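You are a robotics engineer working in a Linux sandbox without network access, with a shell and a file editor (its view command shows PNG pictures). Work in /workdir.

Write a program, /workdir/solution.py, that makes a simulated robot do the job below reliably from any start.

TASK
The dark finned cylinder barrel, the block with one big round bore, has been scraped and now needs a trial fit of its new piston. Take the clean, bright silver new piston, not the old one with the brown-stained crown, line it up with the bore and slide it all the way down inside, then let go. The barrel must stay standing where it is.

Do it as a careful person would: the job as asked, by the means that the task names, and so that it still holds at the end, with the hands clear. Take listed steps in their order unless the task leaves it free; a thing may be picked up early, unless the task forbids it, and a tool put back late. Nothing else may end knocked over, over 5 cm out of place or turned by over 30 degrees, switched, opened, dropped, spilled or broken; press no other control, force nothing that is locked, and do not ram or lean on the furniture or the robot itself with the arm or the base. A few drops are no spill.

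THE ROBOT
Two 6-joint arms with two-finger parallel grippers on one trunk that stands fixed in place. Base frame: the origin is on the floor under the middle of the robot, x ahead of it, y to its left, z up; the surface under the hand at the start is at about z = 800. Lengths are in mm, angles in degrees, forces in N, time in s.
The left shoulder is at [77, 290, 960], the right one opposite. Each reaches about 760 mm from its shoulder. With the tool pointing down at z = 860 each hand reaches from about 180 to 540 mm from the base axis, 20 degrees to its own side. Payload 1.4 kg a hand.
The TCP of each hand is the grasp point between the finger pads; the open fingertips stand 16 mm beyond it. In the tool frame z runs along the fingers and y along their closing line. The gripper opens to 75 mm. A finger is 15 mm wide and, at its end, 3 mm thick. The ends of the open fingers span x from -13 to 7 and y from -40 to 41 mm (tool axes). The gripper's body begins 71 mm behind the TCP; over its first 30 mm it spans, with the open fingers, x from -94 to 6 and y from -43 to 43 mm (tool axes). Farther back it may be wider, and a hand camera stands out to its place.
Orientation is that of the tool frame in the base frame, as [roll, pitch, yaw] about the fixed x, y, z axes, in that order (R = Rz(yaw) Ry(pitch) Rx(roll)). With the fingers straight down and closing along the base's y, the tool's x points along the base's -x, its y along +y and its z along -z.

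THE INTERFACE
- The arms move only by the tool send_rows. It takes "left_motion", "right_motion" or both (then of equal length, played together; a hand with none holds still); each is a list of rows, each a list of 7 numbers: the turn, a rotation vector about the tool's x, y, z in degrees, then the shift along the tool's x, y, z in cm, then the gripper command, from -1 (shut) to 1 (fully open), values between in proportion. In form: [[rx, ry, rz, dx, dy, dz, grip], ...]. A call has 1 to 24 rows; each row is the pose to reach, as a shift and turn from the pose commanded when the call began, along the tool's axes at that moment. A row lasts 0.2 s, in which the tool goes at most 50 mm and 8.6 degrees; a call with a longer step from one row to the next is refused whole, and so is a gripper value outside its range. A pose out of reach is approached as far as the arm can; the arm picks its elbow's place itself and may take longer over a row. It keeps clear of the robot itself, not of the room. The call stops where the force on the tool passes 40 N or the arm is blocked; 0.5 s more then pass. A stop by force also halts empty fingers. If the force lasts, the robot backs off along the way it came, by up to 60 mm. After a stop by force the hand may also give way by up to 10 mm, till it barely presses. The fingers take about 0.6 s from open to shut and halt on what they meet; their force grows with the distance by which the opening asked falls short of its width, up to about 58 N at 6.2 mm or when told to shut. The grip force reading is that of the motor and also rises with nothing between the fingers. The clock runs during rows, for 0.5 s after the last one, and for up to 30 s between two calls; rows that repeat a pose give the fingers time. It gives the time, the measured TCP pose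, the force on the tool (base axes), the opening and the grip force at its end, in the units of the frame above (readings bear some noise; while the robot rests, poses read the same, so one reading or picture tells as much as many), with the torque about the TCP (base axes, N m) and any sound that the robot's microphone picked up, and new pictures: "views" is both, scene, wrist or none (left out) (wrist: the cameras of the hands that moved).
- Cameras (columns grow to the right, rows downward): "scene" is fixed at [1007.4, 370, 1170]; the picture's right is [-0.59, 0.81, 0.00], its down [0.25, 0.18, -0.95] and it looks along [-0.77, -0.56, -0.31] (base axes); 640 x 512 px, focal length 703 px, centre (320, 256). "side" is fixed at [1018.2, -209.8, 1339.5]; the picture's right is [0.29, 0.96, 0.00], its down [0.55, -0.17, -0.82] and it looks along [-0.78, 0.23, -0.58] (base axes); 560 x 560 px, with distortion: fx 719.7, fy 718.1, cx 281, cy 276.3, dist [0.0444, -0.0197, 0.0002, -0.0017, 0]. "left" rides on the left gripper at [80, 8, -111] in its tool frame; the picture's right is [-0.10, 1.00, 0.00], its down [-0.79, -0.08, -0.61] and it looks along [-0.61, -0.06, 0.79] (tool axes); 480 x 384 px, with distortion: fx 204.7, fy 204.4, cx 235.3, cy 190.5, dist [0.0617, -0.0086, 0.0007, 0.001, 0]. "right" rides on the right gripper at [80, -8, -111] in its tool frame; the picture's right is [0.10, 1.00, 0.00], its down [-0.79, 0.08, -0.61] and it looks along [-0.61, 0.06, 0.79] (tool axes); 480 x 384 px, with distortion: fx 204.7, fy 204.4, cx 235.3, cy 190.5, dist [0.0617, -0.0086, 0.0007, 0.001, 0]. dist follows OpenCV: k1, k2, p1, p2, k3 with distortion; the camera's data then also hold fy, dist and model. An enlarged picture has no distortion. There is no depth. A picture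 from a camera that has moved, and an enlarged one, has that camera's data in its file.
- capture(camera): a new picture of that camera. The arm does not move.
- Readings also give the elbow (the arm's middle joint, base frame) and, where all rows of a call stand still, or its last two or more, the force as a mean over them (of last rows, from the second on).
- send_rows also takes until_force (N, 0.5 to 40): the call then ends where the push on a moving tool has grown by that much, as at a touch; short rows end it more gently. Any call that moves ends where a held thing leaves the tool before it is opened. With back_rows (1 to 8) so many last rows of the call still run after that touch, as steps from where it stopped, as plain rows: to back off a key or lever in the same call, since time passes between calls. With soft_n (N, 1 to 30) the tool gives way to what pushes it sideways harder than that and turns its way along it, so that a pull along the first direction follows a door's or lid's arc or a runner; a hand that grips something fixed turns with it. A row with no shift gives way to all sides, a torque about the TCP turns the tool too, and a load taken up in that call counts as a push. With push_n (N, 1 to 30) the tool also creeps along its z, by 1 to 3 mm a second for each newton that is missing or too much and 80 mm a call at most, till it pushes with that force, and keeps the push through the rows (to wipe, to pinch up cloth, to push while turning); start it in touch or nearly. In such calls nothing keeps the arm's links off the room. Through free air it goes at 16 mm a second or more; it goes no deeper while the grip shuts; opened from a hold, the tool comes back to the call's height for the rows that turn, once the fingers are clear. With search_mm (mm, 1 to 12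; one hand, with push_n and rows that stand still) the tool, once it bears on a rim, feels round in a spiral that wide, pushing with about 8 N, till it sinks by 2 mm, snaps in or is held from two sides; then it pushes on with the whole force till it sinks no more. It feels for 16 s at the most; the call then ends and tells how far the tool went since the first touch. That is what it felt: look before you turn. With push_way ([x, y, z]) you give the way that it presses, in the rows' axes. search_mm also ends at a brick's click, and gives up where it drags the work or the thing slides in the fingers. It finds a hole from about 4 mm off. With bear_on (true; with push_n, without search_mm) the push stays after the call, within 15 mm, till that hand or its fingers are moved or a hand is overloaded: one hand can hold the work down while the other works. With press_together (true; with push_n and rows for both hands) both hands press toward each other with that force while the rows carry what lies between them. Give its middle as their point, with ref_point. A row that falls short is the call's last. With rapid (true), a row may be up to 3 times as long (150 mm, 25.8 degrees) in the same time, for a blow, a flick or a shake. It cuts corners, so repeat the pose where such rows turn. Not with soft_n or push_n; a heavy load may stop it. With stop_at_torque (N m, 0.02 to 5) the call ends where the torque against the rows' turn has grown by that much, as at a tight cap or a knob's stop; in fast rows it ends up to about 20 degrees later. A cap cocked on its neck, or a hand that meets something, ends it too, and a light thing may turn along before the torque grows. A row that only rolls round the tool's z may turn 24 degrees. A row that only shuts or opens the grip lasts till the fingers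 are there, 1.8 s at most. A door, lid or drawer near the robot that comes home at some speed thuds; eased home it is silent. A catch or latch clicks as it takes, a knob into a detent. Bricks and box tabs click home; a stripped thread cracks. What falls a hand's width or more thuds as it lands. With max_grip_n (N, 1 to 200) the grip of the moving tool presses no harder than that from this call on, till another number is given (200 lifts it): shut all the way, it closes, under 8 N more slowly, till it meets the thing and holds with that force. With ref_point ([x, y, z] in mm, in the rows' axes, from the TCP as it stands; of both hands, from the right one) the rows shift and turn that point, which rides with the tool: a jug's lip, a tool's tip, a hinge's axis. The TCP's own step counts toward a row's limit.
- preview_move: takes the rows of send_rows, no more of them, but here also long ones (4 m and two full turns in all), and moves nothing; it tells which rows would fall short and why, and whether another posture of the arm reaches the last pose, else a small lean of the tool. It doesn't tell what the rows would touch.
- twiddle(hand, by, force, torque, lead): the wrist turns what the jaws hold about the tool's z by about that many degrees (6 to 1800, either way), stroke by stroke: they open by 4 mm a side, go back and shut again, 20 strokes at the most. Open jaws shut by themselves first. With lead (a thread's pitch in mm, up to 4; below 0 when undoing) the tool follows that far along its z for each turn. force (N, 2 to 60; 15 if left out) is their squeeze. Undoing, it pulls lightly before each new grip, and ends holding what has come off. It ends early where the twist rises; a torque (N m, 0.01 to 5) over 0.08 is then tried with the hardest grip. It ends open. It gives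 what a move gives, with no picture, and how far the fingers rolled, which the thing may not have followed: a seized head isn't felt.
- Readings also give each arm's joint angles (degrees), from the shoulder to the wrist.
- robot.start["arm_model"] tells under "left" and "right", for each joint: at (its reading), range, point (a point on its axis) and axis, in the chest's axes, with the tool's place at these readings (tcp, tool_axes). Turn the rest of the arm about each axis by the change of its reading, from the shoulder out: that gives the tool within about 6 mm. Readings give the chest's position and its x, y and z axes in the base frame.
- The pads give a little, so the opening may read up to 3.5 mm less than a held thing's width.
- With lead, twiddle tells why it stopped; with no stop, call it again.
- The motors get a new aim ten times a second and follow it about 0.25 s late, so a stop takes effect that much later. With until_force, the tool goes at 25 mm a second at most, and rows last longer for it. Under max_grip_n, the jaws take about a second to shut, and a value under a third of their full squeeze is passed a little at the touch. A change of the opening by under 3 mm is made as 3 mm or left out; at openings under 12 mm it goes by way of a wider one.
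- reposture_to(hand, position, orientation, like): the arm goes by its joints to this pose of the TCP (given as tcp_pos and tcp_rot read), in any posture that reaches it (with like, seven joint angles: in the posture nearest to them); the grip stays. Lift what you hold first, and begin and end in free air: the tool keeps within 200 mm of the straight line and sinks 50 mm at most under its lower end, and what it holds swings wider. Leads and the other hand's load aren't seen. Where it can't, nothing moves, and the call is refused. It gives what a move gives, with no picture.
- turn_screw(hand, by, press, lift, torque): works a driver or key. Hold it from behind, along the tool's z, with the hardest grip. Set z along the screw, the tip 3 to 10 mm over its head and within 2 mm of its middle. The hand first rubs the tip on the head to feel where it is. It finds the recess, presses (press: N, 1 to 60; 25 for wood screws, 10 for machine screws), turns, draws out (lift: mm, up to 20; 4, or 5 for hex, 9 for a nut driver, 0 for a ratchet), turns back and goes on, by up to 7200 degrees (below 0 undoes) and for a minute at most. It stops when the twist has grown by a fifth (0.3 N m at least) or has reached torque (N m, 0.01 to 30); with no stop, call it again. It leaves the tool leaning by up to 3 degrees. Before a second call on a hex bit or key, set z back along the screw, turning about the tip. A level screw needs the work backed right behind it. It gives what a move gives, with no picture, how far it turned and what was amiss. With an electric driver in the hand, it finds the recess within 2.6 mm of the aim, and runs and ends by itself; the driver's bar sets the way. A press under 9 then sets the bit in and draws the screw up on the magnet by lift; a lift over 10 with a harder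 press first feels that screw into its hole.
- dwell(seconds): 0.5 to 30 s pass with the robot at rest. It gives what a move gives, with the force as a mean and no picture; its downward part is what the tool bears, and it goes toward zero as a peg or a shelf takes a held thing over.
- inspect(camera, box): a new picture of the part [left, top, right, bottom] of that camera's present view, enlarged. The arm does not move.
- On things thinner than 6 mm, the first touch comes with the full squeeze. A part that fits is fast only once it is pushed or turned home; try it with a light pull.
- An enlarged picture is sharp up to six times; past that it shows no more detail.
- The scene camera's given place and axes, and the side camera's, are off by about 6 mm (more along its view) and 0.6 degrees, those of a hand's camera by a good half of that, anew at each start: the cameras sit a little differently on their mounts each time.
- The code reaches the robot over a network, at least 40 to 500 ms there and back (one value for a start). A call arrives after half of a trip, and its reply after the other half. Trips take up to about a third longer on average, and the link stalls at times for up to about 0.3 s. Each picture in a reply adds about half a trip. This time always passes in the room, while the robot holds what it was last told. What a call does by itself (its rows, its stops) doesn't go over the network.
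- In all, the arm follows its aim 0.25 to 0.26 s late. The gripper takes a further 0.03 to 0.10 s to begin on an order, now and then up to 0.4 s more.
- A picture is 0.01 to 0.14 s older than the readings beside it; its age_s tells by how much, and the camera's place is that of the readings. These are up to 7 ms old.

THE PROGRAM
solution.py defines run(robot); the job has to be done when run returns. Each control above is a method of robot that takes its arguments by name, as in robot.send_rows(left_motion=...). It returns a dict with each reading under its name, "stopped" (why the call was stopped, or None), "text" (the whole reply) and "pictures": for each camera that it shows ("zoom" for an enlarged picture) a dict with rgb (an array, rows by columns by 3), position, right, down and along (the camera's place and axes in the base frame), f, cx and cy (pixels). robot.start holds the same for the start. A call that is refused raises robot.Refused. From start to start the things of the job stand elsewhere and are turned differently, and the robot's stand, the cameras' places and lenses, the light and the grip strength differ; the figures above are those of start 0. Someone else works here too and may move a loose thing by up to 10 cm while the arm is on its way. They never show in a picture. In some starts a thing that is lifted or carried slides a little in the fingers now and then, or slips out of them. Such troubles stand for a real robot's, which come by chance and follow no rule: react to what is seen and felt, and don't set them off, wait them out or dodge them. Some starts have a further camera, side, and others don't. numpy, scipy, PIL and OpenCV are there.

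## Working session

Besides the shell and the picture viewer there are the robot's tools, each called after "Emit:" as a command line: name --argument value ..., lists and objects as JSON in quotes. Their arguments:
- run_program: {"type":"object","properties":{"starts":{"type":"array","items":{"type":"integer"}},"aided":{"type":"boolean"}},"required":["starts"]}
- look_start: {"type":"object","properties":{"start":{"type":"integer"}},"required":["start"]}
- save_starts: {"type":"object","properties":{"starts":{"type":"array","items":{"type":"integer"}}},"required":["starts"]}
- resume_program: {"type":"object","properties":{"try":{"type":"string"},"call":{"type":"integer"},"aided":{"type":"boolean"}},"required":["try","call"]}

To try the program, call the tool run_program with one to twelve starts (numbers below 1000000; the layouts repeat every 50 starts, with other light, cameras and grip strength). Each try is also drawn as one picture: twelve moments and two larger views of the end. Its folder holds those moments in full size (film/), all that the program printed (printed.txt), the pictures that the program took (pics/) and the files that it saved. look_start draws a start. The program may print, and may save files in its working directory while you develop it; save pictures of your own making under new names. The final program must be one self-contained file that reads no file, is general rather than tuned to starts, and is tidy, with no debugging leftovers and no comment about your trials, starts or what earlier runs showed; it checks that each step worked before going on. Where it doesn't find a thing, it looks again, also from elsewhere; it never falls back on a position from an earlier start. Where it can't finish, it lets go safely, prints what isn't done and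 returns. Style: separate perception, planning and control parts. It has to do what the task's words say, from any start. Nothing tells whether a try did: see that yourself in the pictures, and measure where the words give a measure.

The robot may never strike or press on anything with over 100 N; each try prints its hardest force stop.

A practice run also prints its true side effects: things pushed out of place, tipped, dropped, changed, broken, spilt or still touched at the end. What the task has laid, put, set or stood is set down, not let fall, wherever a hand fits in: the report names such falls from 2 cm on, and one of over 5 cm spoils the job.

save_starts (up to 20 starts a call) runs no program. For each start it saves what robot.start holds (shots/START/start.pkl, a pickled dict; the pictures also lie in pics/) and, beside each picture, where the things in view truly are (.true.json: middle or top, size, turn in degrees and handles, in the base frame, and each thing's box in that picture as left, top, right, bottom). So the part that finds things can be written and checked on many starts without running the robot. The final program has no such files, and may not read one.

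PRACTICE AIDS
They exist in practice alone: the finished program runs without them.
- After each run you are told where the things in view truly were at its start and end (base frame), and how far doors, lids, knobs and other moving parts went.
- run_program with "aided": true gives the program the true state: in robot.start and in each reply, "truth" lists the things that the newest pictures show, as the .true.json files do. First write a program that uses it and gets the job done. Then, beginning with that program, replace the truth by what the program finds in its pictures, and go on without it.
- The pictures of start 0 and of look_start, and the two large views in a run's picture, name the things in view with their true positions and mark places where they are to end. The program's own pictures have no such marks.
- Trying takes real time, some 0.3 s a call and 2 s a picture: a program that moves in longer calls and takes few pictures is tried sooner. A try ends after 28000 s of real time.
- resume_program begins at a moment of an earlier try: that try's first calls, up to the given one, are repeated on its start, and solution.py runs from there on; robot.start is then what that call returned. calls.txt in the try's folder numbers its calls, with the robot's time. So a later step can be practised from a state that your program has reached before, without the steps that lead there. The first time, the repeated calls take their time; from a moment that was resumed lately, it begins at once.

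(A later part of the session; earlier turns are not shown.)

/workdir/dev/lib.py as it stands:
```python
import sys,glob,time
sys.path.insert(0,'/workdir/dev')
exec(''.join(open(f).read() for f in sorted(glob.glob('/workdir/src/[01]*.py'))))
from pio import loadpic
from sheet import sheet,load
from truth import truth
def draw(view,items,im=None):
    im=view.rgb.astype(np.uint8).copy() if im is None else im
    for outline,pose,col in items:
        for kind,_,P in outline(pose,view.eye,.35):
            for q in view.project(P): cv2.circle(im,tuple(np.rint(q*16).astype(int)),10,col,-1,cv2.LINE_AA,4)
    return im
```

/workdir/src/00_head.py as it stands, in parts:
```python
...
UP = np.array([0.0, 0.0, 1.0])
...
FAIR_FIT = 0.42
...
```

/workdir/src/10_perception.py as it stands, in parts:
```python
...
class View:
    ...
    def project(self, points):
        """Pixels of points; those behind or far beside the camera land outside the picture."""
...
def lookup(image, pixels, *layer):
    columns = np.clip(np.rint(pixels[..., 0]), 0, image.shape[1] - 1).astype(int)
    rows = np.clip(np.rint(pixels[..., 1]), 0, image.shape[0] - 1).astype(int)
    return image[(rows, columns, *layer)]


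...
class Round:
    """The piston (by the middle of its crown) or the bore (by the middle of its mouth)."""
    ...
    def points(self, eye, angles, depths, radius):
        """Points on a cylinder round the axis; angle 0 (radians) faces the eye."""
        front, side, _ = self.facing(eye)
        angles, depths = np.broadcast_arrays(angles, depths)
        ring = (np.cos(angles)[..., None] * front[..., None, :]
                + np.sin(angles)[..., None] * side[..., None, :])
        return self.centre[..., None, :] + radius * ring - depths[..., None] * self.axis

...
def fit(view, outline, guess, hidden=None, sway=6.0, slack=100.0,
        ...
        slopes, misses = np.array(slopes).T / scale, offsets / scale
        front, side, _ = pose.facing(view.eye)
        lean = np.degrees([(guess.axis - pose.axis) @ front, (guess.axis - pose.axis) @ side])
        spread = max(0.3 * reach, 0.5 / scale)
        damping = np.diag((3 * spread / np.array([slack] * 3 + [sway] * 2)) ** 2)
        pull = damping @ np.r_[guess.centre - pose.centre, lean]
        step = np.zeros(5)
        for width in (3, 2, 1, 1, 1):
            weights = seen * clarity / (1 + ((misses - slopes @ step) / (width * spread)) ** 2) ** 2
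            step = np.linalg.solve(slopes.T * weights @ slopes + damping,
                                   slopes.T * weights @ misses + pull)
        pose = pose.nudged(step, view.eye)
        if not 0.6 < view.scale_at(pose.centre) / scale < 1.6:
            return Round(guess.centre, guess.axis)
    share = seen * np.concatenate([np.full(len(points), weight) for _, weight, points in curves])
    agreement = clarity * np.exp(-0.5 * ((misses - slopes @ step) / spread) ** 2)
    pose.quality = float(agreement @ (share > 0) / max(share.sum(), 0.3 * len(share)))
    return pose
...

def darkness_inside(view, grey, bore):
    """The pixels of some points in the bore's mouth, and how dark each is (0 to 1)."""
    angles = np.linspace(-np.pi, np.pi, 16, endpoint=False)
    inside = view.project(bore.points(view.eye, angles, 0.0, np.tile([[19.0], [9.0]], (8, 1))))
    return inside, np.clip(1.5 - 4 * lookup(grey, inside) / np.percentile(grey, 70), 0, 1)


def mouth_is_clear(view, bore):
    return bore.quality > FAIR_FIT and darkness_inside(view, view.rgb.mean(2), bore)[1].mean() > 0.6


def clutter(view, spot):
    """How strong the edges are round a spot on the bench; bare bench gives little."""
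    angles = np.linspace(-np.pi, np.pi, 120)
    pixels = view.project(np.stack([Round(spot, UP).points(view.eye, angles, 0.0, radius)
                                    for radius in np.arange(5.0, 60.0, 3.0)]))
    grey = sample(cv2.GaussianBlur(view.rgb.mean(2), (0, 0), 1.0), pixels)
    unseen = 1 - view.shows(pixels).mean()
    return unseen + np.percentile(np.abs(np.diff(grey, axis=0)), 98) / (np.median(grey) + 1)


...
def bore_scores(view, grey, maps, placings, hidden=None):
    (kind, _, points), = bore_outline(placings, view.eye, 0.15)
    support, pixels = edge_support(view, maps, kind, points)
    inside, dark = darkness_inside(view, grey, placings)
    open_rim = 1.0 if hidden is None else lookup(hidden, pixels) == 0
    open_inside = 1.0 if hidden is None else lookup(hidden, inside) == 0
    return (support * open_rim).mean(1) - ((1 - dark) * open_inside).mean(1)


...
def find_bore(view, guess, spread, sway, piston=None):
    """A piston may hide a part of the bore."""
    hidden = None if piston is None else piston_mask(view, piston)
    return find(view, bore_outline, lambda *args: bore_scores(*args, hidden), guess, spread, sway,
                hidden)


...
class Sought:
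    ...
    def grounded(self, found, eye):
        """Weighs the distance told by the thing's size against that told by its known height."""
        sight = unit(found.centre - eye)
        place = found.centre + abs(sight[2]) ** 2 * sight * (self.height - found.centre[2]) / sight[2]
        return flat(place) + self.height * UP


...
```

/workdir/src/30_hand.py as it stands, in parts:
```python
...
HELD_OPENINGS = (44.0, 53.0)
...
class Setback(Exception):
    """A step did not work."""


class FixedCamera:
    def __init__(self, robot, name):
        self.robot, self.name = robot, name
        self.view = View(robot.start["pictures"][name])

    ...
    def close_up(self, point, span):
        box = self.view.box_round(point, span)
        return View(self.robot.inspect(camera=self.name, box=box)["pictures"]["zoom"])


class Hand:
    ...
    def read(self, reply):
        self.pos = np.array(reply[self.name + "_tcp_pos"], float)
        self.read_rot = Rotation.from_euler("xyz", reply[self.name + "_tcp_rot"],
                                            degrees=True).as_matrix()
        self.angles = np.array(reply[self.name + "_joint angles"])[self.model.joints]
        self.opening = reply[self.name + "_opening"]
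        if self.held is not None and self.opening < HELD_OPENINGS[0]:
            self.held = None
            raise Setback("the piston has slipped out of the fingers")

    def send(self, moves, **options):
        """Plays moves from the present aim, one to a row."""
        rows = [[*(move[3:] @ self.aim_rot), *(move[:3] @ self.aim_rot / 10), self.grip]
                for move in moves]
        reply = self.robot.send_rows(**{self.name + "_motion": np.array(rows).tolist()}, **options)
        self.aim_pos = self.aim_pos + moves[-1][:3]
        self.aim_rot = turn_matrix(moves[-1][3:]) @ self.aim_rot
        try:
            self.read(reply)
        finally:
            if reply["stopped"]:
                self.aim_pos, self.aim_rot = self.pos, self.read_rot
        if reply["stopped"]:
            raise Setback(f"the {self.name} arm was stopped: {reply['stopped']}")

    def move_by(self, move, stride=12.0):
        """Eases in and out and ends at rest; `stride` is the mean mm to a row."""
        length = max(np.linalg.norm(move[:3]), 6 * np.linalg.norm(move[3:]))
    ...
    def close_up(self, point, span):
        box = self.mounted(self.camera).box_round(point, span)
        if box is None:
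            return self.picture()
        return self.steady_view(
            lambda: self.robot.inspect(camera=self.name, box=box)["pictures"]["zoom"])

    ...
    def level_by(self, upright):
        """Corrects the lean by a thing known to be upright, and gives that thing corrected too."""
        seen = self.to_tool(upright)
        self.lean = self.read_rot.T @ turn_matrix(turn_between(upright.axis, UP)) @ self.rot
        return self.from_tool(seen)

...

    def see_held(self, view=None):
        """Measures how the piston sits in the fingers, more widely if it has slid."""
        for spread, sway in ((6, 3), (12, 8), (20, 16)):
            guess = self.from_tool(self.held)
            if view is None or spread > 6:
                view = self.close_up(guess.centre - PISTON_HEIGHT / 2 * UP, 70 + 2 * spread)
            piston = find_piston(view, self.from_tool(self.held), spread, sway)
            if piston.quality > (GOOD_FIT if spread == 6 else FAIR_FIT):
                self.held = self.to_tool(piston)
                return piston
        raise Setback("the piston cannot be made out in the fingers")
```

```bash
cd /workdir && cat src/40_job.py; echo -------; cat dev/m20.py; echo -------; cat dev/trace.py; echo ------; cat dev/t17.py
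```

```text
SETTLING = np.linspace(2.0, 0.5, 10)                # tremors: to come to rest in free air,
TOUCHING = np.r_[np.full(5, 1.3), 0.9, 0.6]         # to land on something,
RUBBING = np.r_[np.full(12, 1.2), 0.85, 0.55]       # and to work the skirt into the mouth
LANDING = np.array([-3.0, 0.0, 0.0])                # here the skirt's low edge dips in
BEYOND = np.array([2.5, 0.0, 0.0])                  # this holds it against the far wall
ENTERED_DEPTH = 2.5
GUIDED_DEPTH = 9.0                                  # from here on the bore keeps it upright
POKE_DEPTH = 29.0                                   # the fingers' edge is nearly on the rim
RELEASE_DEPTH = 16.0                                # the fingertips are nearly on the deck


class Guide:
    """Fine moves of the held piston's foot round a target.

    Offsets are (ahead, left, up) as the fingers point; a tilt leans the crown ahead.
    """

    def __init__(self, hand, target):
        self.hand, self.target = hand, target
        ahead = heading(hand.rot)
        self.frame = np.array([ahead, np.cross(UP, ahead), UP])
        hand.tremble_by(hand.lag, SETTLING)
        self.lag = hand.lag

    @property
    def piston(self):
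        return self.hand.from_tool(self.hand.held)

    @property
    def offset(self):
        return self.frame @ (self.piston.foot - self.target)

    def move(self, offset, tilt, strengths, load=0.0, twist=0.0):
        """`load` presses the piston down there; `twist` wrings it about its axis on the way."""
        hand, piston = self.hand, self.piston
        axis = unit(UP + np.tan(np.radians(tilt)) * self.frame[0])
        move = hand.turn_about(piston.foot, turn_between(piston.axis, axis))
        move[:3] += (offset - self.offset) @ self.frame
        hand.tremble_by(move + self.lag + hand.give(-load * UP), strengths,
                        hand.turn_about(piston.foot, twist * UP))

    def hover(self, offset, tilt):
        """A move in free air, which also shows how far the arm lags here."""
        self.move(offset, tilt, SETTLING)
        self.lag = (self.lag + 2 * self.hand.lag) / 3

    def set_down(self):
        self.hover(20 * UP, 0)
        self.hover(8 * UP, 0)
        for _ in range(8):
            height = self.offset[2]
            self.move(np.r_[0, 0, min(height - 3, 3)], 0, TOUCHING, load=0.3)
            if height < 6 and height - self.offset[2] < 1.0:
                return


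class Fitting(Guide):
    """Works the held piston into the bore, whose mouth is the target."""

    @property
    def depth(self):
        return -self.offset[2]

    def both_in_view(self, margin):
        """A close-up of piston and bore, and the piston in it."""
        crown = self.piston.centre
        view = self.hand.close_up((crown + self.target) / 2 - 4 * UP,
                                  np.linalg.norm(crown - self.target) + 45 + 2 * margin)
        return view, self.hand.see_held(view)

    def sight_bore(self, spread, sway):
        """Finds the bore from high enough to see it whole, and levels the hand by it."""
        view, piston = self.both_in_view(spread)
        bore = find_bore(view, Round(self.target, UP), spread, sway, piston)
        if bore.quality < FAIR_FIT:
            raise Setback("the bore is not where it was seen")
        self.target = self.hand.level_by(bore).centre

    def line_up(self):
        """Brings the skirt, slightly tilted, to just over its landing place."""
        self.hover(LANDING + (HOVER_GAP + 8) * UP, ENTRY_TILT)
        self.sight_bore(8, 3)
        for gap, tolerance in ((HOVER_GAP - 5, 0.0), (9, 1.5), (8, 2.0), (8, 2.5), (8, 3.0)):
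            self.hover(LANDING + gap * UP, ENTRY_TILT)
            view, piston = self.both_in_view(3)
            bore = follow_bore(view, Round(self.target, UP), piston)
            if bore.quality > FAIR_FIT:
                self.target = bore.centre
                if np.linalg.norm((self.offset - LANDING)[:2]) < tolerance:
                    return True
        return False

    def enter(self):
        """Dips the skirt's low edge into the mouth and wrings it along to the far wall."""
        self.move(LANDING, ENTRY_TILT + 0.2, TOUCHING, load=0.9)
        for stroke in range(6):
            if self.depth > ENTERED_DEPTH:
                break
            on_far_rim = self.offset[0] > 0.8
            self.move(LANDING if on_far_rim else BEYOND, ENTRY_TILT - (0 if on_far_rim else 0.7),
                      RUBBING, load=min(1.3 + 0.2 * stroke, 2.0), twist=4.0 * (-1) ** stroke)
        return self.depth > ENTERED_DEPTH

    def slide(self):
        """Sets the piston upright and slides it down as far as the fingers can follow."""
        stalls = 0
        while self.depth < RELEASE_DEPTH - 2 and stalls < 3:
            depth = self.depth
            self.move(self.offset - 2 * UP, 0, TOUCHING, load=0.5 + 0.4 * stalls,
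                      twist=1.5 * stalls)
            stalls += self.depth - depth < 1.0
        return self.depth > GUIDED_DEPTH

    def withdraw(self):
        self.move(self.offset * [1, 1, 0] + 12 * UP, 0, RUBBING)

    def insert(self):
        self.sight_bore(45, 5)
        for _ in range(5):
            if self.line_up() and self.enter() and self.slide():
                return
            self.withdraw()
        raise Setback("the piston does not go into the bore")


class Poking(Guide):
    """Pushes down a piston that hangs in the bore; the shut fingertips stand in for its foot."""

    def __init__(self, hand, mouth):
        axis = UP @ hand.rot
        self.fingertips = Round(TIP_CORNER + PISTON_HEIGHT * axis, axis)
        super().__init__(hand, mouth)

    @property
    def piston(self):
        return self.hand.from_tool(self.fingertips)

    def push(self):
        spot = np.array([10.0, 0.0, 0.0])
        self.hover(spot + 36 * UP, 0)
        stalls = 0
        while self.offset[2] > -POKE_DEPTH and stalls < 4:
            height = self.offset[2]
            self.move(spot + (height - 6) * UP, 0, RUBBING if stalls else TOUCHING,
                      load=0.6 * stalls, twist=2.0 * stalls)
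            stalls += height - self.offset[2] < 2.0
        self.move(spot + 30 * UP, 0, RUBBING)


class Job:
    def __init__(self, robot):
        self.hands = {name: Hand(robot, name) for name in ("left", "right")}
        self.cameras = [FixedCamera(robot, name) for name in ("side", "scene")
                        if name in robot.start["pictures"]]
        self.stand = None       # where the held piston stood

    def locate(self, sought):
        """Looks with the fixed cameras, then with each hand's from over the bench's edge."""
        for camera in self.cameras:
            found = sought.seek(camera, 2)
            if found is not None:
                return sought.grounded(found, camera.view.eye)
        for hand in self.hands.values():
            self.take_hand(hand.name).travel(np.array([330.0, hand.side * 130.0, 1030.0]),
                                             tool_rot(-10 * hand.side, 35))
            found = sought.seek(hand, 7, rises=(-30.0, 0.0, 30.0))
            if found is not None:
                return sought.grounded(hand.level_by(found), hand.mounted(hand.camera).eye)
        raise Setback(f"{sought.name} is nowhere to be seen")

    def take_hand(self, name):
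        """That hand, with the other out of its way."""
        for hand in self.hands.values():
            if hand.name != name:
                hand.park()
        return self.hands[name]

    def approach(self, crown, bore):
        """Brings a hand near the piston, planning anew till its camera agrees on the place."""
        models = {name: hand.model for name, hand in self.hands.items()}
        for _ in range(3):
            plan = plan_job(models, crown, bore, self.cameras[0].view)
            if np.isinf(plan.cost):
                raise Setback("the piston or the barrel is out of reach")
            self.hands[plan.hand].calibrate_camera()
            hand = self.take_hand(plan.hand)
            hand.travel(at_travel_height(grip_pos(crown, plan.rot) + 2 * standoff(plan.rot)), plan.rot)
            hand.calibrate_camera()
            piston = hand.see_standing_piston(Round(crown, UP), 45, 7)
            if np.linalg.norm(flat(piston.centre - crown)) < 25:
                return plan, hand, piston
            crown = flat(piston.centre) + CROWN_Z * UP
        raise Setback("the piston's place is in doubt")

    def pick(self, hand, rot, piston):
        """Closes in on the piston look by look, grips it and lifts it."""
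        for share, spread in ((1.0, 20), (0.35, 8), (0, 8), (0, 8), (0, 8), (0, 8)):
            hand.settle(grip_pos(piston.centre, rot) + share * standoff(rot), rot, 1.5 + 6 * share)
            piston = hand.see_standing_piston(piston, spread, 3)
            if share == 0 and np.linalg.norm(grip_pos(piston.centre, rot) - hand.pos) < 2.5:
                break
        else:
            raise Setback("the hand does not come to rest at the piston")
        seen = hand.to_tool(piston)
        hand.set_opening(0)
        if not HELD_OPENINGS[0] < hand.opening < HELD_OPENINGS[1]:
            raise Setback("the fingers have missed the piston")
        hand.held, self.stand = seen, piston.foot
        hand.travel(at_travel_height(hand.pos - 30 * heading(rot)), rot, stride=16.0)
        hand.see_held()

    def carry(self, hand, place, tilt):
        """Takes the piston, with that tilt, to high over a place."""
        rot = tool_rot(hand.model.azimuth(place), 0)
        ahead = -rot[:, 0]
        swing = turn_between(heading(hand.rot), ahead)
        rot = turn_matrix(swing) @ hand.rot
        axis = unit(UP + np.tan(np.radians(tilt)) * ahead)
        rot = turn_matrix(turn_between(rot @ hand.held.axis, axis)) @ rot
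        hand.travel(at_travel_height(place - rot @ hand.held.foot), rot, stride=18.0)

    def stand_piston(self, hand, spot):
        hand.rise()
        self.carry(hand, spot, 0)
        Guide(hand, spot).set_down()

    def check_bore(self, hand, mouth):
        """Says whether the piston has sunk out of sight."""
        view = hand.close_up(mouth, 100)
        return mouth_is_clear(view, find_bore(view, Round(mouth, UP), 10, 3))

    def fit_piston(self, hand, bore):
        self.carry(hand, bore, ENTRY_TILT)
        fitting = Fitting(hand, bore)
        fitting.insert()
        hand.tremble_by(fitting.lag, TOUCHING / 2)
        hand.set_opening(RELEASE_OPENING)
        hand.rise()
        return self.check_bore(hand, fitting.target)

    def attempt(self):
        """One go, from looking for the things on; says whether the piston is in."""
        bore = self.locate(BORE)
        plan, hand, piston = self.approach(self.locate(NEW_PISTON), bore)
        self.pick(hand, plan.rot, piston)
        if plan.relay is None:
            return self.fit_piston(hand, bore)
        self.stand = plan.relay
        return False

    def let_go(self):
        """Stands a held piston on the bench and takes both hands out of the way."""
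        for hand in self.hands.values():
            if hand.held is not None:
                self.stand_piston(hand, self.stand)
            if hand.grip < 1 and hand.grip != 2 * RELEASE_OPENING / OPENING - 1:
                hand.set_opening(OPENING)
            hand.park()
            if hand.grip < 1:
                hand.set_opening(OPENING)


def run(robot):
    job, done = Job(robot), False
    for _ in range(8):
        try:
            done = job.attempt()
        except (Setback, robot.Refused) as setback:
            print(f"Setback: {setback}.")
        for _ in range(3):
            try:
                job.let_go()
                break
            except (Setback, robot.Refused) as setback:
                print(f"Setback while letting go: {setback}.")
        if done:
            print("The new piston has slid down the bore, and the hands are clear.")
            return
    print("Not done: the new piston has not been seen to go down the bore.")
-------
def truth(robot):
    r=robot.capture(camera='side'); log('TRUTH',[(o['name'],o['centre'],o['tilt'],o['yaw']) for o in r['truth'] if o['name'] in('new piston','cylinder barrel')])
def run(robot):
  try:
    st=pickle.load(open('/workdir/shots/3/start.pkl','rb')); cur=dict(robot.start); robot.start=st
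    h=Hand(robot,'left'); h.read(cur); h.aim_pos,h.aim_rot=h.pos,h.read_rot; h.grip=.52; h.lean=turn_matrix([-2.7,2.2,2.7]); h.camera.eye=h.camera.eye-np.array(EYE)
    mouth=np.array([492.1,131.4,897.7])
    def peer():
        h.travel(*peering_pose(h.model,mouth)); v=h.close_up(mouth,100); return h.level_by(find_bore(v,Round(mouth,UP),20,4)).centre
    mouth=peer(); truth(robot)
    h.set_opening(0); R=poking_rot(h.model,mouth); h.travel(at_travel_height(mouth),R)
    mouth=h.level_by(find_bore(h.close_up(mouth,100),Round(mouth,UP),20,4)).centre
    p=Poking(h,mouth); m=p.move
    def mv(*a,**k): m(*a,**k); truth(robot) if p.offset[2]<-15 else 0
    p.move=mv; p.push(); h.rise(); peer(); truth(robot)
  finally: pickle.dump(SAVED,open('views.pkl','wb'))
-------


# ======================= dev tracing (not part of the final program)
import pickle,time,functools
np.set_printoptions(linewidth=200,suppress=True,precision=2)
SAVED=[]; T={'t':0}; ROBOT=[None]; NO_SIDE=False
def fmt(t): return 'None' if t is None else f'{t.centre.round(1)} {np.degrees(t.axis[:2]).round(1)} q{t.quality:.2f}'
LOG=open('log.txt','w'); _print=print
def log(*a): _print(f"[{T['t']:.0f}]",*a,file=LOG,flush=True)
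def print(*a): _print(*a); log(*a)
def keep(tag,view,**kw):
    SAVED.append(dict(tag=tag,rgb=view.rgb.astype(np.uint8),eye=view.eye,axes=view.axes,focal=view.focal,middle=view.middle,lens=view.lens,
        **{k:((v.centre,v.axis,v.quality) if isinstance(v,Round) else v) for k,v in kw.items()}))
def after(owner,name):
    def deco(f):
        g=owner[name] if isinstance(owner,dict) else getattr(owner,name)
        def w(*a,**k):
            t=time.process_time(); r=g(*a,**k); T['dt']=time.process_time()-t; f(r,*a,**k); return r
        owner.__setitem__(name,w) if isinstance(owner,dict) else setattr(owner,name,w)
    return deco
G=globals()
@after(G,'find_piston')
def _(r,view,guess,spread,sway):
    keep('piston',view,piston=r,guess=guess,spread=spread,sway=sway); log(f'  piston#{len(SAVED)-1}',fmt(r),'moved',(r.centre-guess.centre).round(1),'clean',crown_is_clean(view,r),f"{T['dt']:.1f}s")
@after(G,'find_bore')
def _(r,view,guess,spread,sway,piston=None):
    keep('bore',view,bore=r,piston=piston,guess=guess,spread=spread,sway=sway); log(f'  bore#{len(SAVED)-1}',fmt(r),'moved',(r.centre-guess.centre).round(1),f"{T['dt']:.1f}s")
BORE.find=find_bore
@after(G,'follow_bore')
def _(r,view,guess,piston):
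    keep('follow',view,bore=r,piston=piston); log(f'  follow#{len(SAVED)-1}',fmt(r),'moved',(r.centre-guess.centre).round(1))
@after(G,'find_fingers')
def _(r,view,pos,rot,opening): log('  fingers',((r.centre-pos)@rot).round(1),round(r.quality,2))
@after(G,'plan_job')
def _(r,models,crown,bore,view): log('PLAN',r,crown,bore,f"{T['dt']:.1f}s")
@after(G,'mouth_is_clear')
def _(r,view,bore): log('mouth clear',r,darkness_inside(view,view.rgb.mean(2),bore)[1].mean())
@after(Job,'locate')
def _(r,job,sought): log('LOCATED',sought.name,r)
@after(Hand,'see_held')
def _(r,h,view=None): log('  held',fmt(h.held),'open',h.opening)
@after(Hand,'level_by')
def _(r,h,u): log('  lean',turn_vector(h.lean).round(1))
@after(Hand,'set_opening')
def _(r,h,o): log('opening',o,'->',h.opening,'at',h.pos)
@after(Guide,'move')
def _(r,g,offset,tilt,strengths,load=0,twist=0):
    log('MOVE to',np.round(offset,1),f't{tilt:.1f} F{load:.1f} w{twist:.0f} ->',g.offset.round(1),np.degrees(g.frame@g.piston.axis)[:2].round(1),'bend',round(g.hand.angles[2]))
_read=Hand.read
def read(self,reply):
    T['t']=reply['t']
    extra=[l for l in reply.get('text','').split('\n') if l and not l.startswith(('left','right','chest','t:'))]
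    if reply is not self.robot.start and (extra or reply.get('stopped')): log('   REPLY',reply.get('stopped'),extra,reply[self.name+'_tcp_pos'],reply[self.name+'_opening'])
    _read(self,reply)
Hand.read=read
_run=run
def run(robot):
    if NO_SIDE: robot.start['pictures'].pop('side',None)
    try: _run(robot)
    finally: pickle.dump(SAVED,open('views.pkl','wb'))
------
exec(open('/workdir/dev/vv.py').read().split("if __name__")[0])
np.set_printoptions(linewidth=200,suppress=True,precision=2)
ims=[]
items=[(f,k) for f in ['044_start3'] for k in (0,1,2)]+[(f'040_start{n}',-1) for n in(3,0,5,6,8,11,12,1,4)]
for f,k in items:
    s=pickle.load(open(f'/workdir/runs/{f}/views.pkl','rb'))[k]; v=mkview(s); b=Round(*s['bore']); front,side,_=b.facing(v.eye)
    P=b.centre+np.arange(21,-22,-3.)[:,None,None]*front+np.linspace(-7,7,9)[None,:,None]*side
    g=v.rgb.mean(2); print(f,k,round(np.degrees(np.arcsin(unit(v.eye-b.centre)[2]))),sample(g,v.project(P)).mean(1).round(),np.percentile(g,70).round())
    im=(255*(v.rgb/255)**.7).astype(np.uint8); cv2.putText(im,f,(5,18),0,.6,(255,255,0),1); ims.append(im)
sheet(ims,4,360,288,'/workdir/dev/s.png')
```

```bash
cd /workdir && python dev/t17.py; cat dev/vv.py; ls runs | tail -30; cat runs/044_start3/log.txt | cut -c1-220
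```

```text
044_start3 0 44 [232. 198. 157. 116.  77.  43.  30.  17.  19.  19.  19.  19.  19.  20.  20.] 151.0
044_start3 1 48 [241. 222. 186. 143. 102.  70.  35.  27.  17.  18.  18.  17.  18.  18.  19.] 143.0
044_start3 2 44 [20. 17. 18. 17. 16. 16. 15. 15. 14. 14. 12. 12. 13. 14. 14.] 146.0
040_start3 -1 30 [49. 20. 11.  7.  8.  8.  8.  9. 10. 10. 11. 12. 12. 12. 12.] 131.0
040_start0 -1 33 [12. 12. 12. 12. 12. 13. 13. 14. 14. 14. 16. 17. 18. 19. 19.] 101.0
040_start5 -1 20 [12. 14. 12. 14. 13. 15. 16. 18. 20. 20. 22. 23. 23. 25. 24.] 97.0
040_start6 -1 26 [12. 13. 14. 14. 15. 16. 18. 19. 21. 22. 24. 25. 25. 25. 24.] 96.0
040_start8 -1 22 [12. 12. 13. 14. 15. 15. 17. 19. 20. 21. 22. 23. 23. 23. 23.] 114.0
040_start11 -1 23 [10. 11. 10. 11. 12. 13. 14. 15. 17. 18. 19. 19. 19. 20. 20.] 75.0
040_start12 -1 19 [15. 15. 16. 18. 20. 23. 22. 24. 25. 26. 27. 27. 27. 27. 27.] 107.0
040_start1 -1 27 [6. 5. 5. 5. 4. 4. 4. 4. 4. 4. 4. 4. 4. 4. 4.] 92.0
040_start4 -1 20 [6. 6. 6. 6. 6. 6. 7. 7. 7. 7. 7. 7. 7. 7. 8.] 122.0
# vv.py run tagprefix [cols]: overlay saved fits
exec(open('/workdir/dev/lib.py').read())
import pickle
def mkview(s):
    v=View.__new__(View); v.rgb=s['rgb'].astype(np.float32); v.eye=s['eye']; v.axes=s['axes']; v.focal=s['focal']; v.middle=s['middle']; v.lens=s['lens']; v.size=np.array(v.rgb.shape[1::-1]); return v
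def views(run): return pickle.load(open(glob.glob(f'/workdir/runs/{run}*')[0]+'/views.pkl','rb'))
if __name__=='__main__':
    ims=[]
    for k,s in enumerate(views(sys.argv[1])):
        if not any(s['tag'].startswith(t) for t in sys.argv[2].split(',')): continue
        v=mkview(s); items=[]
        if s.get('piston') is not None: items.append((piston_outline,Round(*s['piston']),(255,0,0)))
        if s.get('bore') is not None: items.append((bore_outline,Round(*s['bore']),(0,255,0)))
        im=draw(v,items); cv2.putText(im,f"{k} {s['tag']}",(5,18),0,.6,(255,255,0),1); ims.append(im)
        print(k,s['tag'],v.eye.round(1),[(n,s[n][0].round(1),np.degrees(s[n][1][:2]).round(1),round(s[n][2],2)) for n in('piston','bore') if s.get(n) is not None])
    if len(sys.argv)>4: ims=ims[slice(*map(int,sys.argv[4].split(':')))]
    sheet(ims[:12],int(sys.argv[3]) if len(sys.argv)>3 else 3,480,384,'/workdir/dev/s.png')
026_start2
027_start2
028_start6
029_start2
030_start2
031_start6
032_start1
033_start2
034_start2
035_start6
036_start1
037_start0
038_start0
039_start2
040_start0
040_start1
040_start10
040_start11
040_start12
040_start3
040_start4
040_start5
040_start6
040_start7
040_start8
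040_start9
041_start3
042_start3
043_start7
044_start3
[90]   bore#0 [493.  131.4 896.8] [-0.2 -0.1] q0.58 moved [ 0.9 -0.  -0.9] 0.0s
[90]   lean [-2.6  2.3  2.6]
[90] TRUTH [('new piston', [494.0, 133.0, 845.0], 0, 94.0), ('cylinder barrel', [488.0, 141.0, 844.0], 0, 47.0)]
[93] opening 0 -> 0.0 at [ 478.4  136.  1005.1]
[95]   bore#1 [492.7 130.4 894.6] [ 0.  -0.1] q0.58 moved [-0.  -0.8 -2.2] 0.5s
[95]   lean [-2.5  2.2  2.6]
[102] MOVE to [10.  0. 36.] t0.0 F0.0 w0 -> [12.1 -0.7 37.5] [-0.2  0.1] bend 87
[105] MOVE to [10.   0.  31.5] t0.0 F0.0 w0 -> [10.9  0.6 30.9] [-0.1 -0. ] bend 89
[107] MOVE to [10.   0.  24.9] t0.0 F0.0 w0 -> [10.6  0.6 24.1] [ 0.2 -0. ] bend 89
[110] MOVE to [10.   0.  18.1] t0.0 F0.0 w0 -> [11.6  0.6 17.8] [-0.  -0.1] bend 91
[112] MOVE to [10.   0.  11.8] t0.0 F0.0 w0 -> [10.2  0.8 12.1] [0.  0.1] bend 92
[114] MOVE to [10.   0.   6.1] t0.0 F0.0 w0 -> [10.2  1.3  5.7] [ 0.3 -0.1] bend 93
[117] MOVE to [10.   0.  -0.3] t0.0 F0.0 w0 -> [10.6  0.6  0.1] [-0.1 -0. ] bend 94
[120] MOVE to [10.   0.  -5.9] t0.0 F0.0 w0 -> [10.4  0.7 -5.6] [ 0.2 -0.1] bend 94
[122] MOVE to [ 10.    0.  -11.6] t0.0 F0.0 w0 -> [ 11.    1.2 -12.3] [-0.  -0.2] bend 96
[124] MOVE to [ 10.    0.  -18.3] t0.0 F0.0 w0 -> [ 11.1   2.1 -18.8] [-0.1 -0.1] bend 97
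[124] TRUTH [('new piston', [494.0, 133.0, 845.0], 0, 94.0), ('cylinder barrel', [488.0, 141.0, 844.0], 0, 47.0)]
[127] MOVE to [ 10.    0.  -24.8] t0.0 F0.0 w0 -> [ 10.5   0.6 -23.9] [-0.2  0. ] bend 98
[127] TRUTH [('new piston', [494.0, 133.0, 820.0], 0, 94.0), ('cylinder barrel', [488.0, 141.0, 844.0], 0, 47.0)]
[130] MOVE to [ 10.    0.  -29.9] t0.0 F0.0 w0 -> [ 10.1   0.8 -31.6] [ 0.2 -0. ] bend 98
[130] TRUTH [('new piston', [494.0, 133.0, 820.0], 0, 94.0), ('cylinder barrel', [488.0, 141.0, 844.0], 0, 47.0)]
[134] MOVE to [10.  0. 30.] t0.0 F0.0 w0 -> [ 9.6  1.3 26.6] [ 0.4 -0.2] bend 89
[138]   bore#2 [492.8 129.8 896.8] [-0.   0.2] q0.81 moved [ 0.1 -0.4  2.2] 0.0s
[138]   lean [-2.6  2.3  2.7]
[138] TRUTH [('new piston', [494.0, 133.0, 820.0], 0, 94.0), ('cylinder barrel', [488.0, 141.0, 844.0], 0, 47.0)]
```

View /workdir/dev/s.png

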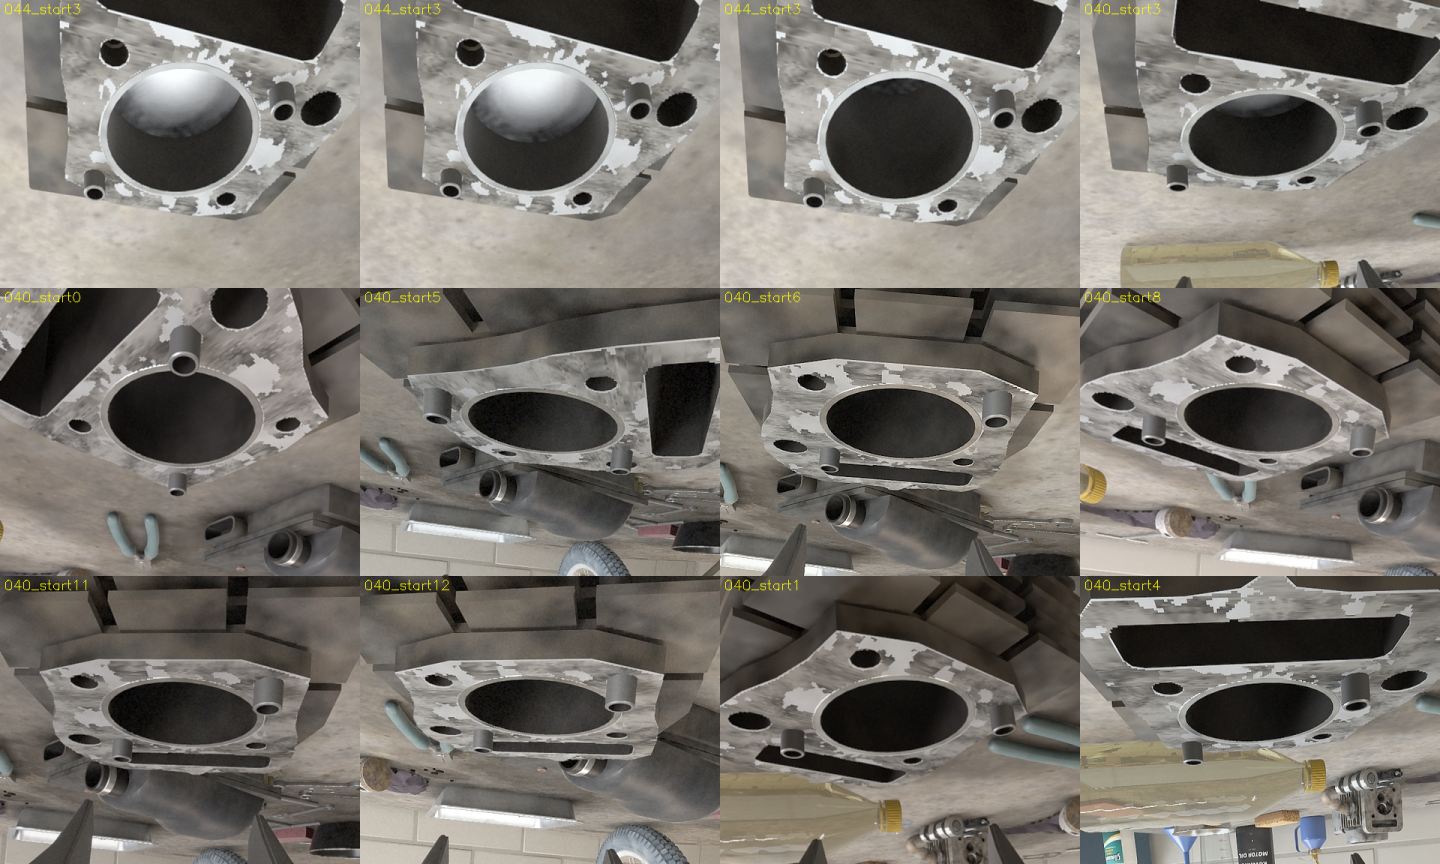

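```bash
cd /workdir && grep -n -B4 -A3 "slipped" runs/040_start*/log.txt | cut -c1-260; echo; for n in 0 1 3 4 5 6 7 8 9 10 11 12; do echo "== $n"; grep "held" runs/040_start$n/log.txt | cut -c1-90; done
```

```text
== 0
== 1
== 3
== 4
== 5
== 6
== 7
== 8
== 9
== 10
== 11
== 12grep: runs/040_start*/log.txt: No such file or directory
grep: runs/040_start0/log.txt: No such file or directory
grep: runs/040_start1/log.txt: No such file or directory
grep: runs/040_start3/log.txt: No such file or directory
grep: runs/040_start4/log.txt: No such file or directory
grep: runs/040_start5/log.txt: No such file or directory
grep: runs/040_start6/log.txt: No such file or directory
grep: runs/040_start7/log.txt: No such file or directory
grep: runs/040_start8/log.txt: No such file or directory
grep: runs/040_start9/log.txt: No such file or directory
grep: runs/040_start10/log.txt: No such file or directory
grep: runs/040_start11/log.txt: No such file or directory
grep: runs/040_start12/log.txt: No such file or directory
```

```bash
cd /workdir && ls runs/040_start0; grep -n -B4 -A3 "slipped" runs/040_start*/printed.txt | cut -c1-260; echo; for n in 0 1 3 4 5 6 7 8 9 10 11 12; do echo "== $n"; grep "held" runs/040_start$n/printed.txt | cut -c1-90; done
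```

```text
calls.txt
film
film.png
pics
printed.txt
solution.py
views.pkl
runs/040_start0/printed.txt-13-[22]   piston#5 [ 613.9 -126.5  829.5] [-0.1 -0.1] q0.72 moved [ 0.6 -1.1  0.2] clean True 0.1s
runs/040_start0/printed.txt-14-[22]   lean [-3.4 -3.3  3.8]
runs/040_start0/printed.txt-15-[25] opening 0 -> 49.0 at [ 608.3 -126.3  828.4]
runs/040_start0/printed.txt-16-[27]    REPLY stopped in row 6 (right hand): the held thing left the tool; the commanded pose is now the measured one ['stopped in row 6 (right hand): the held thing left the tool; the commanded pose is now the measured one'] [59
runs/040_start0/printed.txt:17:Setback: the piston has slipped out of the fingers.
runs/040_start0/printed.txt-18-[28] opening 75.0 -> 75.0 at [ 591.5 -133.   898.7]
runs/040_start0/printed.txt-19-[35]   bore#6 [532.6  41.3 891.7] [ 0.  -0.2] q0.87 moved [ 5.1 -1.2  3.7] 0.0s
runs/040_start0/printed.txt-20-[35] LOCATED the barrel's bore [531.02  42.17 888.  ]
--
runs/040_start0/printed.txt-30-[51]   piston#11 [ 604.4 -129.9  829. ] [-0.1 -0.1] q0.71 moved [-0.  -0.8 -0.1] clean True 0.1s
runs/040_start0/printed.txt-31-[51]   lean [-3.3 -3.3  3.8]
runs/040_start0/printed.txt-32-[53] opening 0 -> 49.0 at [ 598.5 -131.5  827.1]
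runs/040_start0/printed.txt-33-[56]    REPLY stopped in row 6 (right hand): the held thing left the tool; the commanded pose is now the measured one ['stopped in row 6 (right hand): the held thing left the tool; the commanded pose is now the measured one'] [58
runs/040_start0/printed.txt:34:Setback: the piston has slipped out of the fingers.
runs/040_start0/printed.txt-35-[58] opening 75.0 -> 75.0 at [ 580.5 -136.6  898.9]
runs/040_start0/printed.txt-36-[64]   bore#12 [532.6  41.3 891.7] [ 0.  -0.2] q0.87 moved [ 5.1 -1.2  3.7] 0.0s
runs/040_start0/printed.txt-37-[64] LOCATED the barrel's bore [531.01  42.18 888.  ]
--
runs/040_start12/printed.txt-19-[38]   piston#8 [ 587.9 -136.7  861.2] [-0.  0.] q0.60 moved [1.  1.4 0.2] clean True 0.2s
runs/040_start12/printed.txt-20-[38]   lean [-0.8  4.4  1.2]
runs/040_start12/printed.txt-21-[40] opening 0 -> 49.5 at [ 580.2 -133.2  859.1]
runs/040_start12/printed.txt-22-[43]    REPLY stopped in row 6 (left hand): the held thing left the tool; the commanded pose is now the measured one ['stopped in row 6 (left hand): the held thing left the tool; the commanded pose is now the measured one'] [565
runs/040_start12/printed.txt:23:Setback: the piston has slipped out of the fingers.
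runs/040_start12/printed.txt-24-[44] opening 75.0 -> 74.8 at [ 564.1 -117.8  923.9]
runs/040_start12/printed.txt-25-[53]   bore#9 [569.1 100.5 888.4] [0.1 0. ] q0.88 moved [1.6 0.5 0.4] 0.0s
runs/040_start12/printed.txt-26-[53] LOCATED the barrel's bore [568.88 100.49 888.  ]

== 0
[27]    REPLY stopped in row 6 (right hand): the held thing left the tool; the commanded p
[56]    REPLY stopped in row 6 (right hand): the held thing left the tool; the commanded p
[86]   held [-2.8 -0.1  2.9] [-42.8  -0.1] q0.61 open 49.0
[92]   held [-2.6 -0.2  2.6] [-42.7  -0.2] q0.72 open 49.0
[96]   held [ 1.9 -0.1  6.8] [-41.7   0.1] q0.65 open 48.5
[100]   held [ 1.9 -0.1  6.8] [-41.8   0.1] q0.65 open 48.5
[103]   held [ 1.9 -0.1  6.8] [-41.8   0.1] q0.69 open 48.5
== 1
[43]   held [-7.  -0.1  1.5] [-40.9   0.1] q0.68 open 49.4
[51]   held [-6.9 -0.2  1.7] [-41.2   0.1] q0.72 open 49.4
[56]   held [-6.9 -0.1  1.6] [-41.    0.1] q0.67 open 49.4
[60]   held [-6.9 -0.1  1.6] [-41.1   0.1] q0.64 open 49.4
[64]   held [-6.9 -0.1  1.5] [-41.    0.1] q0.70 open 49.4
== 3
[50]   held [-3.7 -0.2  2.7] [-41.   -0.1] q0.70 open 49.1
[57]   held [-3.4 -0.3  2.6] [-41.2   0.1] q0.67 open 49.1
[61]   held [-3.6 -0.3  2.6] [-41.   0.] q0.63 open 49.1
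[65]   held [-3.6 -0.3  2.7] [-41.1   0. ] q0.66 open 49.1
[68]   held [-3.6 -0.3  2.7] [-41.1   0. ] q0.67 open 49.1
== 4
[37]   held [-2.5 -0.   1.5] [-41.3   0.3] q0.59 open 49.2
[123]   held [-4.9  0.3  5.1] [-48.8   0.1] q0.50 open 49.2
[134]   held [-4.8  0.2  5.3] [-48.9   0. ] q0.61 open 49.2
[138]   held [-4.9  0.2  5.1] [-48.8   0. ] q0.59 open 49.2
[142]   held [-4.5  0.8  4.7] [-48.9   0.2] q0.44 open 49.2
[149]   held [-4.8  0.3  4.9] [-48.8  -0. ] q0.52 open 49.2
[156]   held [-4.8  0.3  4.9] [-48.8  -0. ] q0.56 open 49.2
== 5
[38]   held [-13.8  -0.    3.9] [-49.3   0.1] q0.48 open 48.9
[49]   held [-13.7  -0.2   4. ] [-49.3   0. ] q0.68 open 48.9
[53]   held [-13.8  -0.1   3.9] [-49.2   0.1] q0.58 open 48.9
[56]   held [-13.8  -0.1   3.8] [-49.2   0.1] q0.54 open 48.9
[63]   held [-13.9  -0.1   3.9] [-49.3   0. ] q0.56 open 48.9
[70]   held [-13.9  -0.    3.8] [-49.1   0.1] q0.56 open 48.9
== 6
[54]   held [-5.1  0.   2.4] [-41.1   0. ] q0.66 open 49.4
[61]   held [-4.8 -0.2  1.9] [-40.9  -0.1] q0.75 open 49.4
[64]   held [-5.  -0.1  2.4] [-41.2   0. ] q0.69 open 49.4
[68]   held [-5.  -0.   2.3] [-41.1   0. ] q0.69 open 49.4
[71]   held [-5.  -0.   2.3] [-41.2   0. ] q0.70 open 49.4
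== 7
[42]   held [-4.9  0.1  2.5] [-41.3   0.2] q0.70 open 49.0
[49]   held [-2.3 -0.   4.8] [-41.    0.2] q0.71 open 49.0
[54]   held [-2.4  0.1  4.8] [-40.9   0.1] q0.65 open 49.0
[57]   held [-2.3  0.1  4.8] [-41.1   0. ] q0.67 open 49.0
[61]   held [-2.3  0.1  4.5] [-40.9  -0. ] q0.69 open 49.0
== 8
[63]   held [-5.4 -0.1  3.9] [-47.9  -0.3] q0.54 open 49.2
[73]   held [-5.1 -0.3  4.5] [-48.2  -0.1] q0.66 open 49.2
[76]   held [-5.1 -0.2  4.5] [-48.3  -0.1] q0.62 open 49.2
[80]   held [-5.2 -0.1  4.5] [-48.3  -0.1] q0.55 open 49.2
[86]   held [-5.1 -0.2  4.5] [-48.3  -0.1] q0.54 open 49.2
== 9
[41]   held [-8.7 -0.   4.8] [-48.6  -0.1] q0.55 open 48.8
[53]   held [-3.2 -0.1  8.2] [-48.1  -0.3] q0.50 open 48.8
[61]   held [-3.2 -0.   8.2] [-48.2  -0.2] q0.52 open 48.8
[68]   held [-3.2 -0.1  8.1] [-48.   -0.2] q0.53 open 48.8
[75]   held [-3.2 -0.1  8.2] [-48.1  -0.2] q0.53 open 48.8
== 10
[34]   held [-6.8 -0.1  4.7] [-47.6  -0.4] q0.53 open 49.5
[42]   held [-6.7 -0.1  4.6] [-47.6  -0.3] q0.52 open 49.5
[48]   held [-6.7 -0.1  4.6] [-47.6  -0.3] q0.53 open 49.5
[54]   held [-6.7 -0.1  4.6] [-47.6  -0.3] q0.55 open 49.5
[59]   held [-6.7 -0.1  4.5] [-47.5  -0.3] q0.56 open 49.5
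== 11
[32]   held [-1.6  0.   2.4] [-42.9   0.2] q0.53 open 49.3
[44]   held [-1.3 -0.1  1.9] [-42.7   0.3] q0.76 open 49.3
[48]   held [-1.5  0.   2. ] [-42.8   0.3] q0.68 open 49.3
[52]   held [-1.5  0.   2. ] [-42.7   0.2] q0.68 open 49.3
[55]   held [-1.5  0.   2.1] [-42.8   0.2] q0.68 open 49.3
[59]   held [-1.5  0.   2. ] [-42.8   0.2] q0.69 open 49.3
== 12
[43]    REPLY stopped in row 6 (left hand): the held thing left the tool; the commanded po
[100]   held [-5.  -0.1  5.3] [-49.   -0.2] q0.54 open 49.1
[113]   held [-4.9 -0.2  5.3] [-49.1  -0. ] q0.66 open 49.1
[117]   held [-4.9 -0.2  5.2] [-49.   -0.2] q0.61 open 49.1
[120]   held [-4.9 -0.1  5.2] [-49.   -0.2] q0.50 open 49.1
[128]   held [-1.6 -0.2  7.3] [-47.5  -0. ] q0.59 open 48.6
[132]   held [-1.7 -0.2  7.1] [-47.4   0.1] q0.56 open 48.6
[137]   held [-1.7 -0.3  7.2] [-47.5  -0. ] q0.56 open 48.6
```

```bash
cd /workdir && cp -r src old/src_v2 && python - <<'EOF'
import re
p='src/10_perception.py'; s=open(p).read()
old=s[s.index('def darkness_inside'):s.index('def clutter')]
new='''def mouth_is_clear(view, bore):
    """A crown that hangs in the bore shines behind the near rim; a seated one is out of sight."""
    grey = view.rgb.mean(2)
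    arcs = [bore.points(view.eye, middle + np.linspace(-0.6, 0.6, 15), 0.0, 19.0)
            for middle in (0.0, np.pi)]
    near, far = np.median(lookup(grey, view.project(np.array(arcs))), axis=1)
    level = np.percentile(grey, 70)
    return bore.quality > FAIR_FIT and far < 0.45 * level and near < 1.5 * far + 0.05 * level


'''
s=s.replace(old,new)
s=s.replace('''    inside, dark = darkness_inside(view, grey, placings)
''','''    angles = np.linspace(-np.pi, np.pi, 16, endpoint=False)
    inside = view.project(placings.points(view.eye, angles, 0.0, np.tile([[19.0], [9.0]], (8, 1))))
    light = np.clip(4 * lookup(grey, inside) / np.percentile(grey, 70) - 0.5, 0, 1)
''').replace("((1 - dark) * open_inside)","(light * open_inside)")
s=s.replace('''            weights = seen * clarity / (1 + ((misses - slopes @ step) / (width * spread)) ** 2) ** 2
''','''            weights = seen * clarity / (1 + ((misses - slopes @ step) / width / spread) ** 2) ** 2
''')
s=s.replace('''        place = found.centre + abs(sight[2]) ** 2 * sight * (self.height - found.centre[2]) / sight[2]
''','''        place = found.centre + sight[2] * sight * (self.height - found.centre[2])
''')
open(p,'w').write(s)

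p='src/30_hand.py'; s=open(p).read()
s=s.replace('''    """A step did not work."""

''','''    """A step did not work."""


class Slip(Setback):
    """The piston has left the fingers."""

''').replace('raise Setback("the piston has slipped out','raise Slip("the piston has slipped out')
s=s.replace('''        try:
            self.read(reply)
        finally:
            if reply["stopped"]:
                self.aim_pos, self.aim_rot = self.pos, self.read_rot
        if reply["stopped"]:
            raise Setback(f"the {self.name} arm was stopped: {reply['stopped']}")
''','''        self.read(reply)
        if reply["stopped"]:
            self.aim_pos, self.aim_rot = self.pos, self.read_rot
        if self.held is not None and self.opening < HELD_OPENINGS[0]:
            self.held = None
            raise Slip("the piston has slipped out of the fingers")
        if reply["stopped"]:
            raise Setback(f"the {self.name} arm was stopped: {reply['stopped']}")
''')
s=s.replace('''        self.opening = reply[self.name + "_opening"]
        if self.held is not None and self.opening < HELD_OPENINGS[0]:
            self.held = None
            raise Slip("the piston has slipped out of the fingers")
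''','''        self.opening = reply[self.name + "_opening"]
''')
s=s.replace('''    def see_held(self''','''    def see_bore(self, mouth):
        """The bore's mouth, or the guess where it can't be made out; and whether it is clear."""
        view = self.close_up(mouth, 100)
        bore = find_bore(view, Round(mouth, UP), 20, 4)
        if bore.quality < FAIR_FIT or np.linalg.norm(bore.centre - mouth) > 25:
            return mouth, False
        return self.level_by(bore).centre, mouth_is_clear(view, bore)

    def see_held(self''')
open(p,'w').write(s)
EOF
grep -n "Slip" src/*.py; sed -n '/^def bore_scores/,/^class Placer/p' src/10_perception.py; grep -n "stopped" runs/040_start0/printed.txt | cut -c200-400
```

```text
src/30_hand.py:16:class Slip(Setback):
src/30_hand.py:101:            raise Slip("the piston has slipped out of the fingers")
def bore_scores(view, grey, maps, placings, hidden=None):
    (kind, _, points), = bore_outline(placings, view.eye, 0.15)
    support, pixels = edge_support(view, maps, kind, points)
    angles = np.linspace(-np.pi, np.pi, 16, endpoint=False)
    inside = view.project(placings.points(view.eye, angles, 0.0, np.tile([[19.0], [9.0]], (8, 1))))
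    light = np.clip(4 * lookup(grey, inside) / np.percentile(grey, 70) - 0.5, 0, 1)
    open_rim = 1.0 if hidden is None else lookup(hidden, pixels) == 0
    open_inside = 1.0 if hidden is None else lookup(hidden, inside) == 0
    return (support * open_rim).mean(1) - (light * open_inside).mean(1)


class Placer:
ose is now the measured one'] [591.5, -132.1, 898.8] 8.3
ose is now the measured one'] [580.5, -136.6, 898.8] 0.5
```

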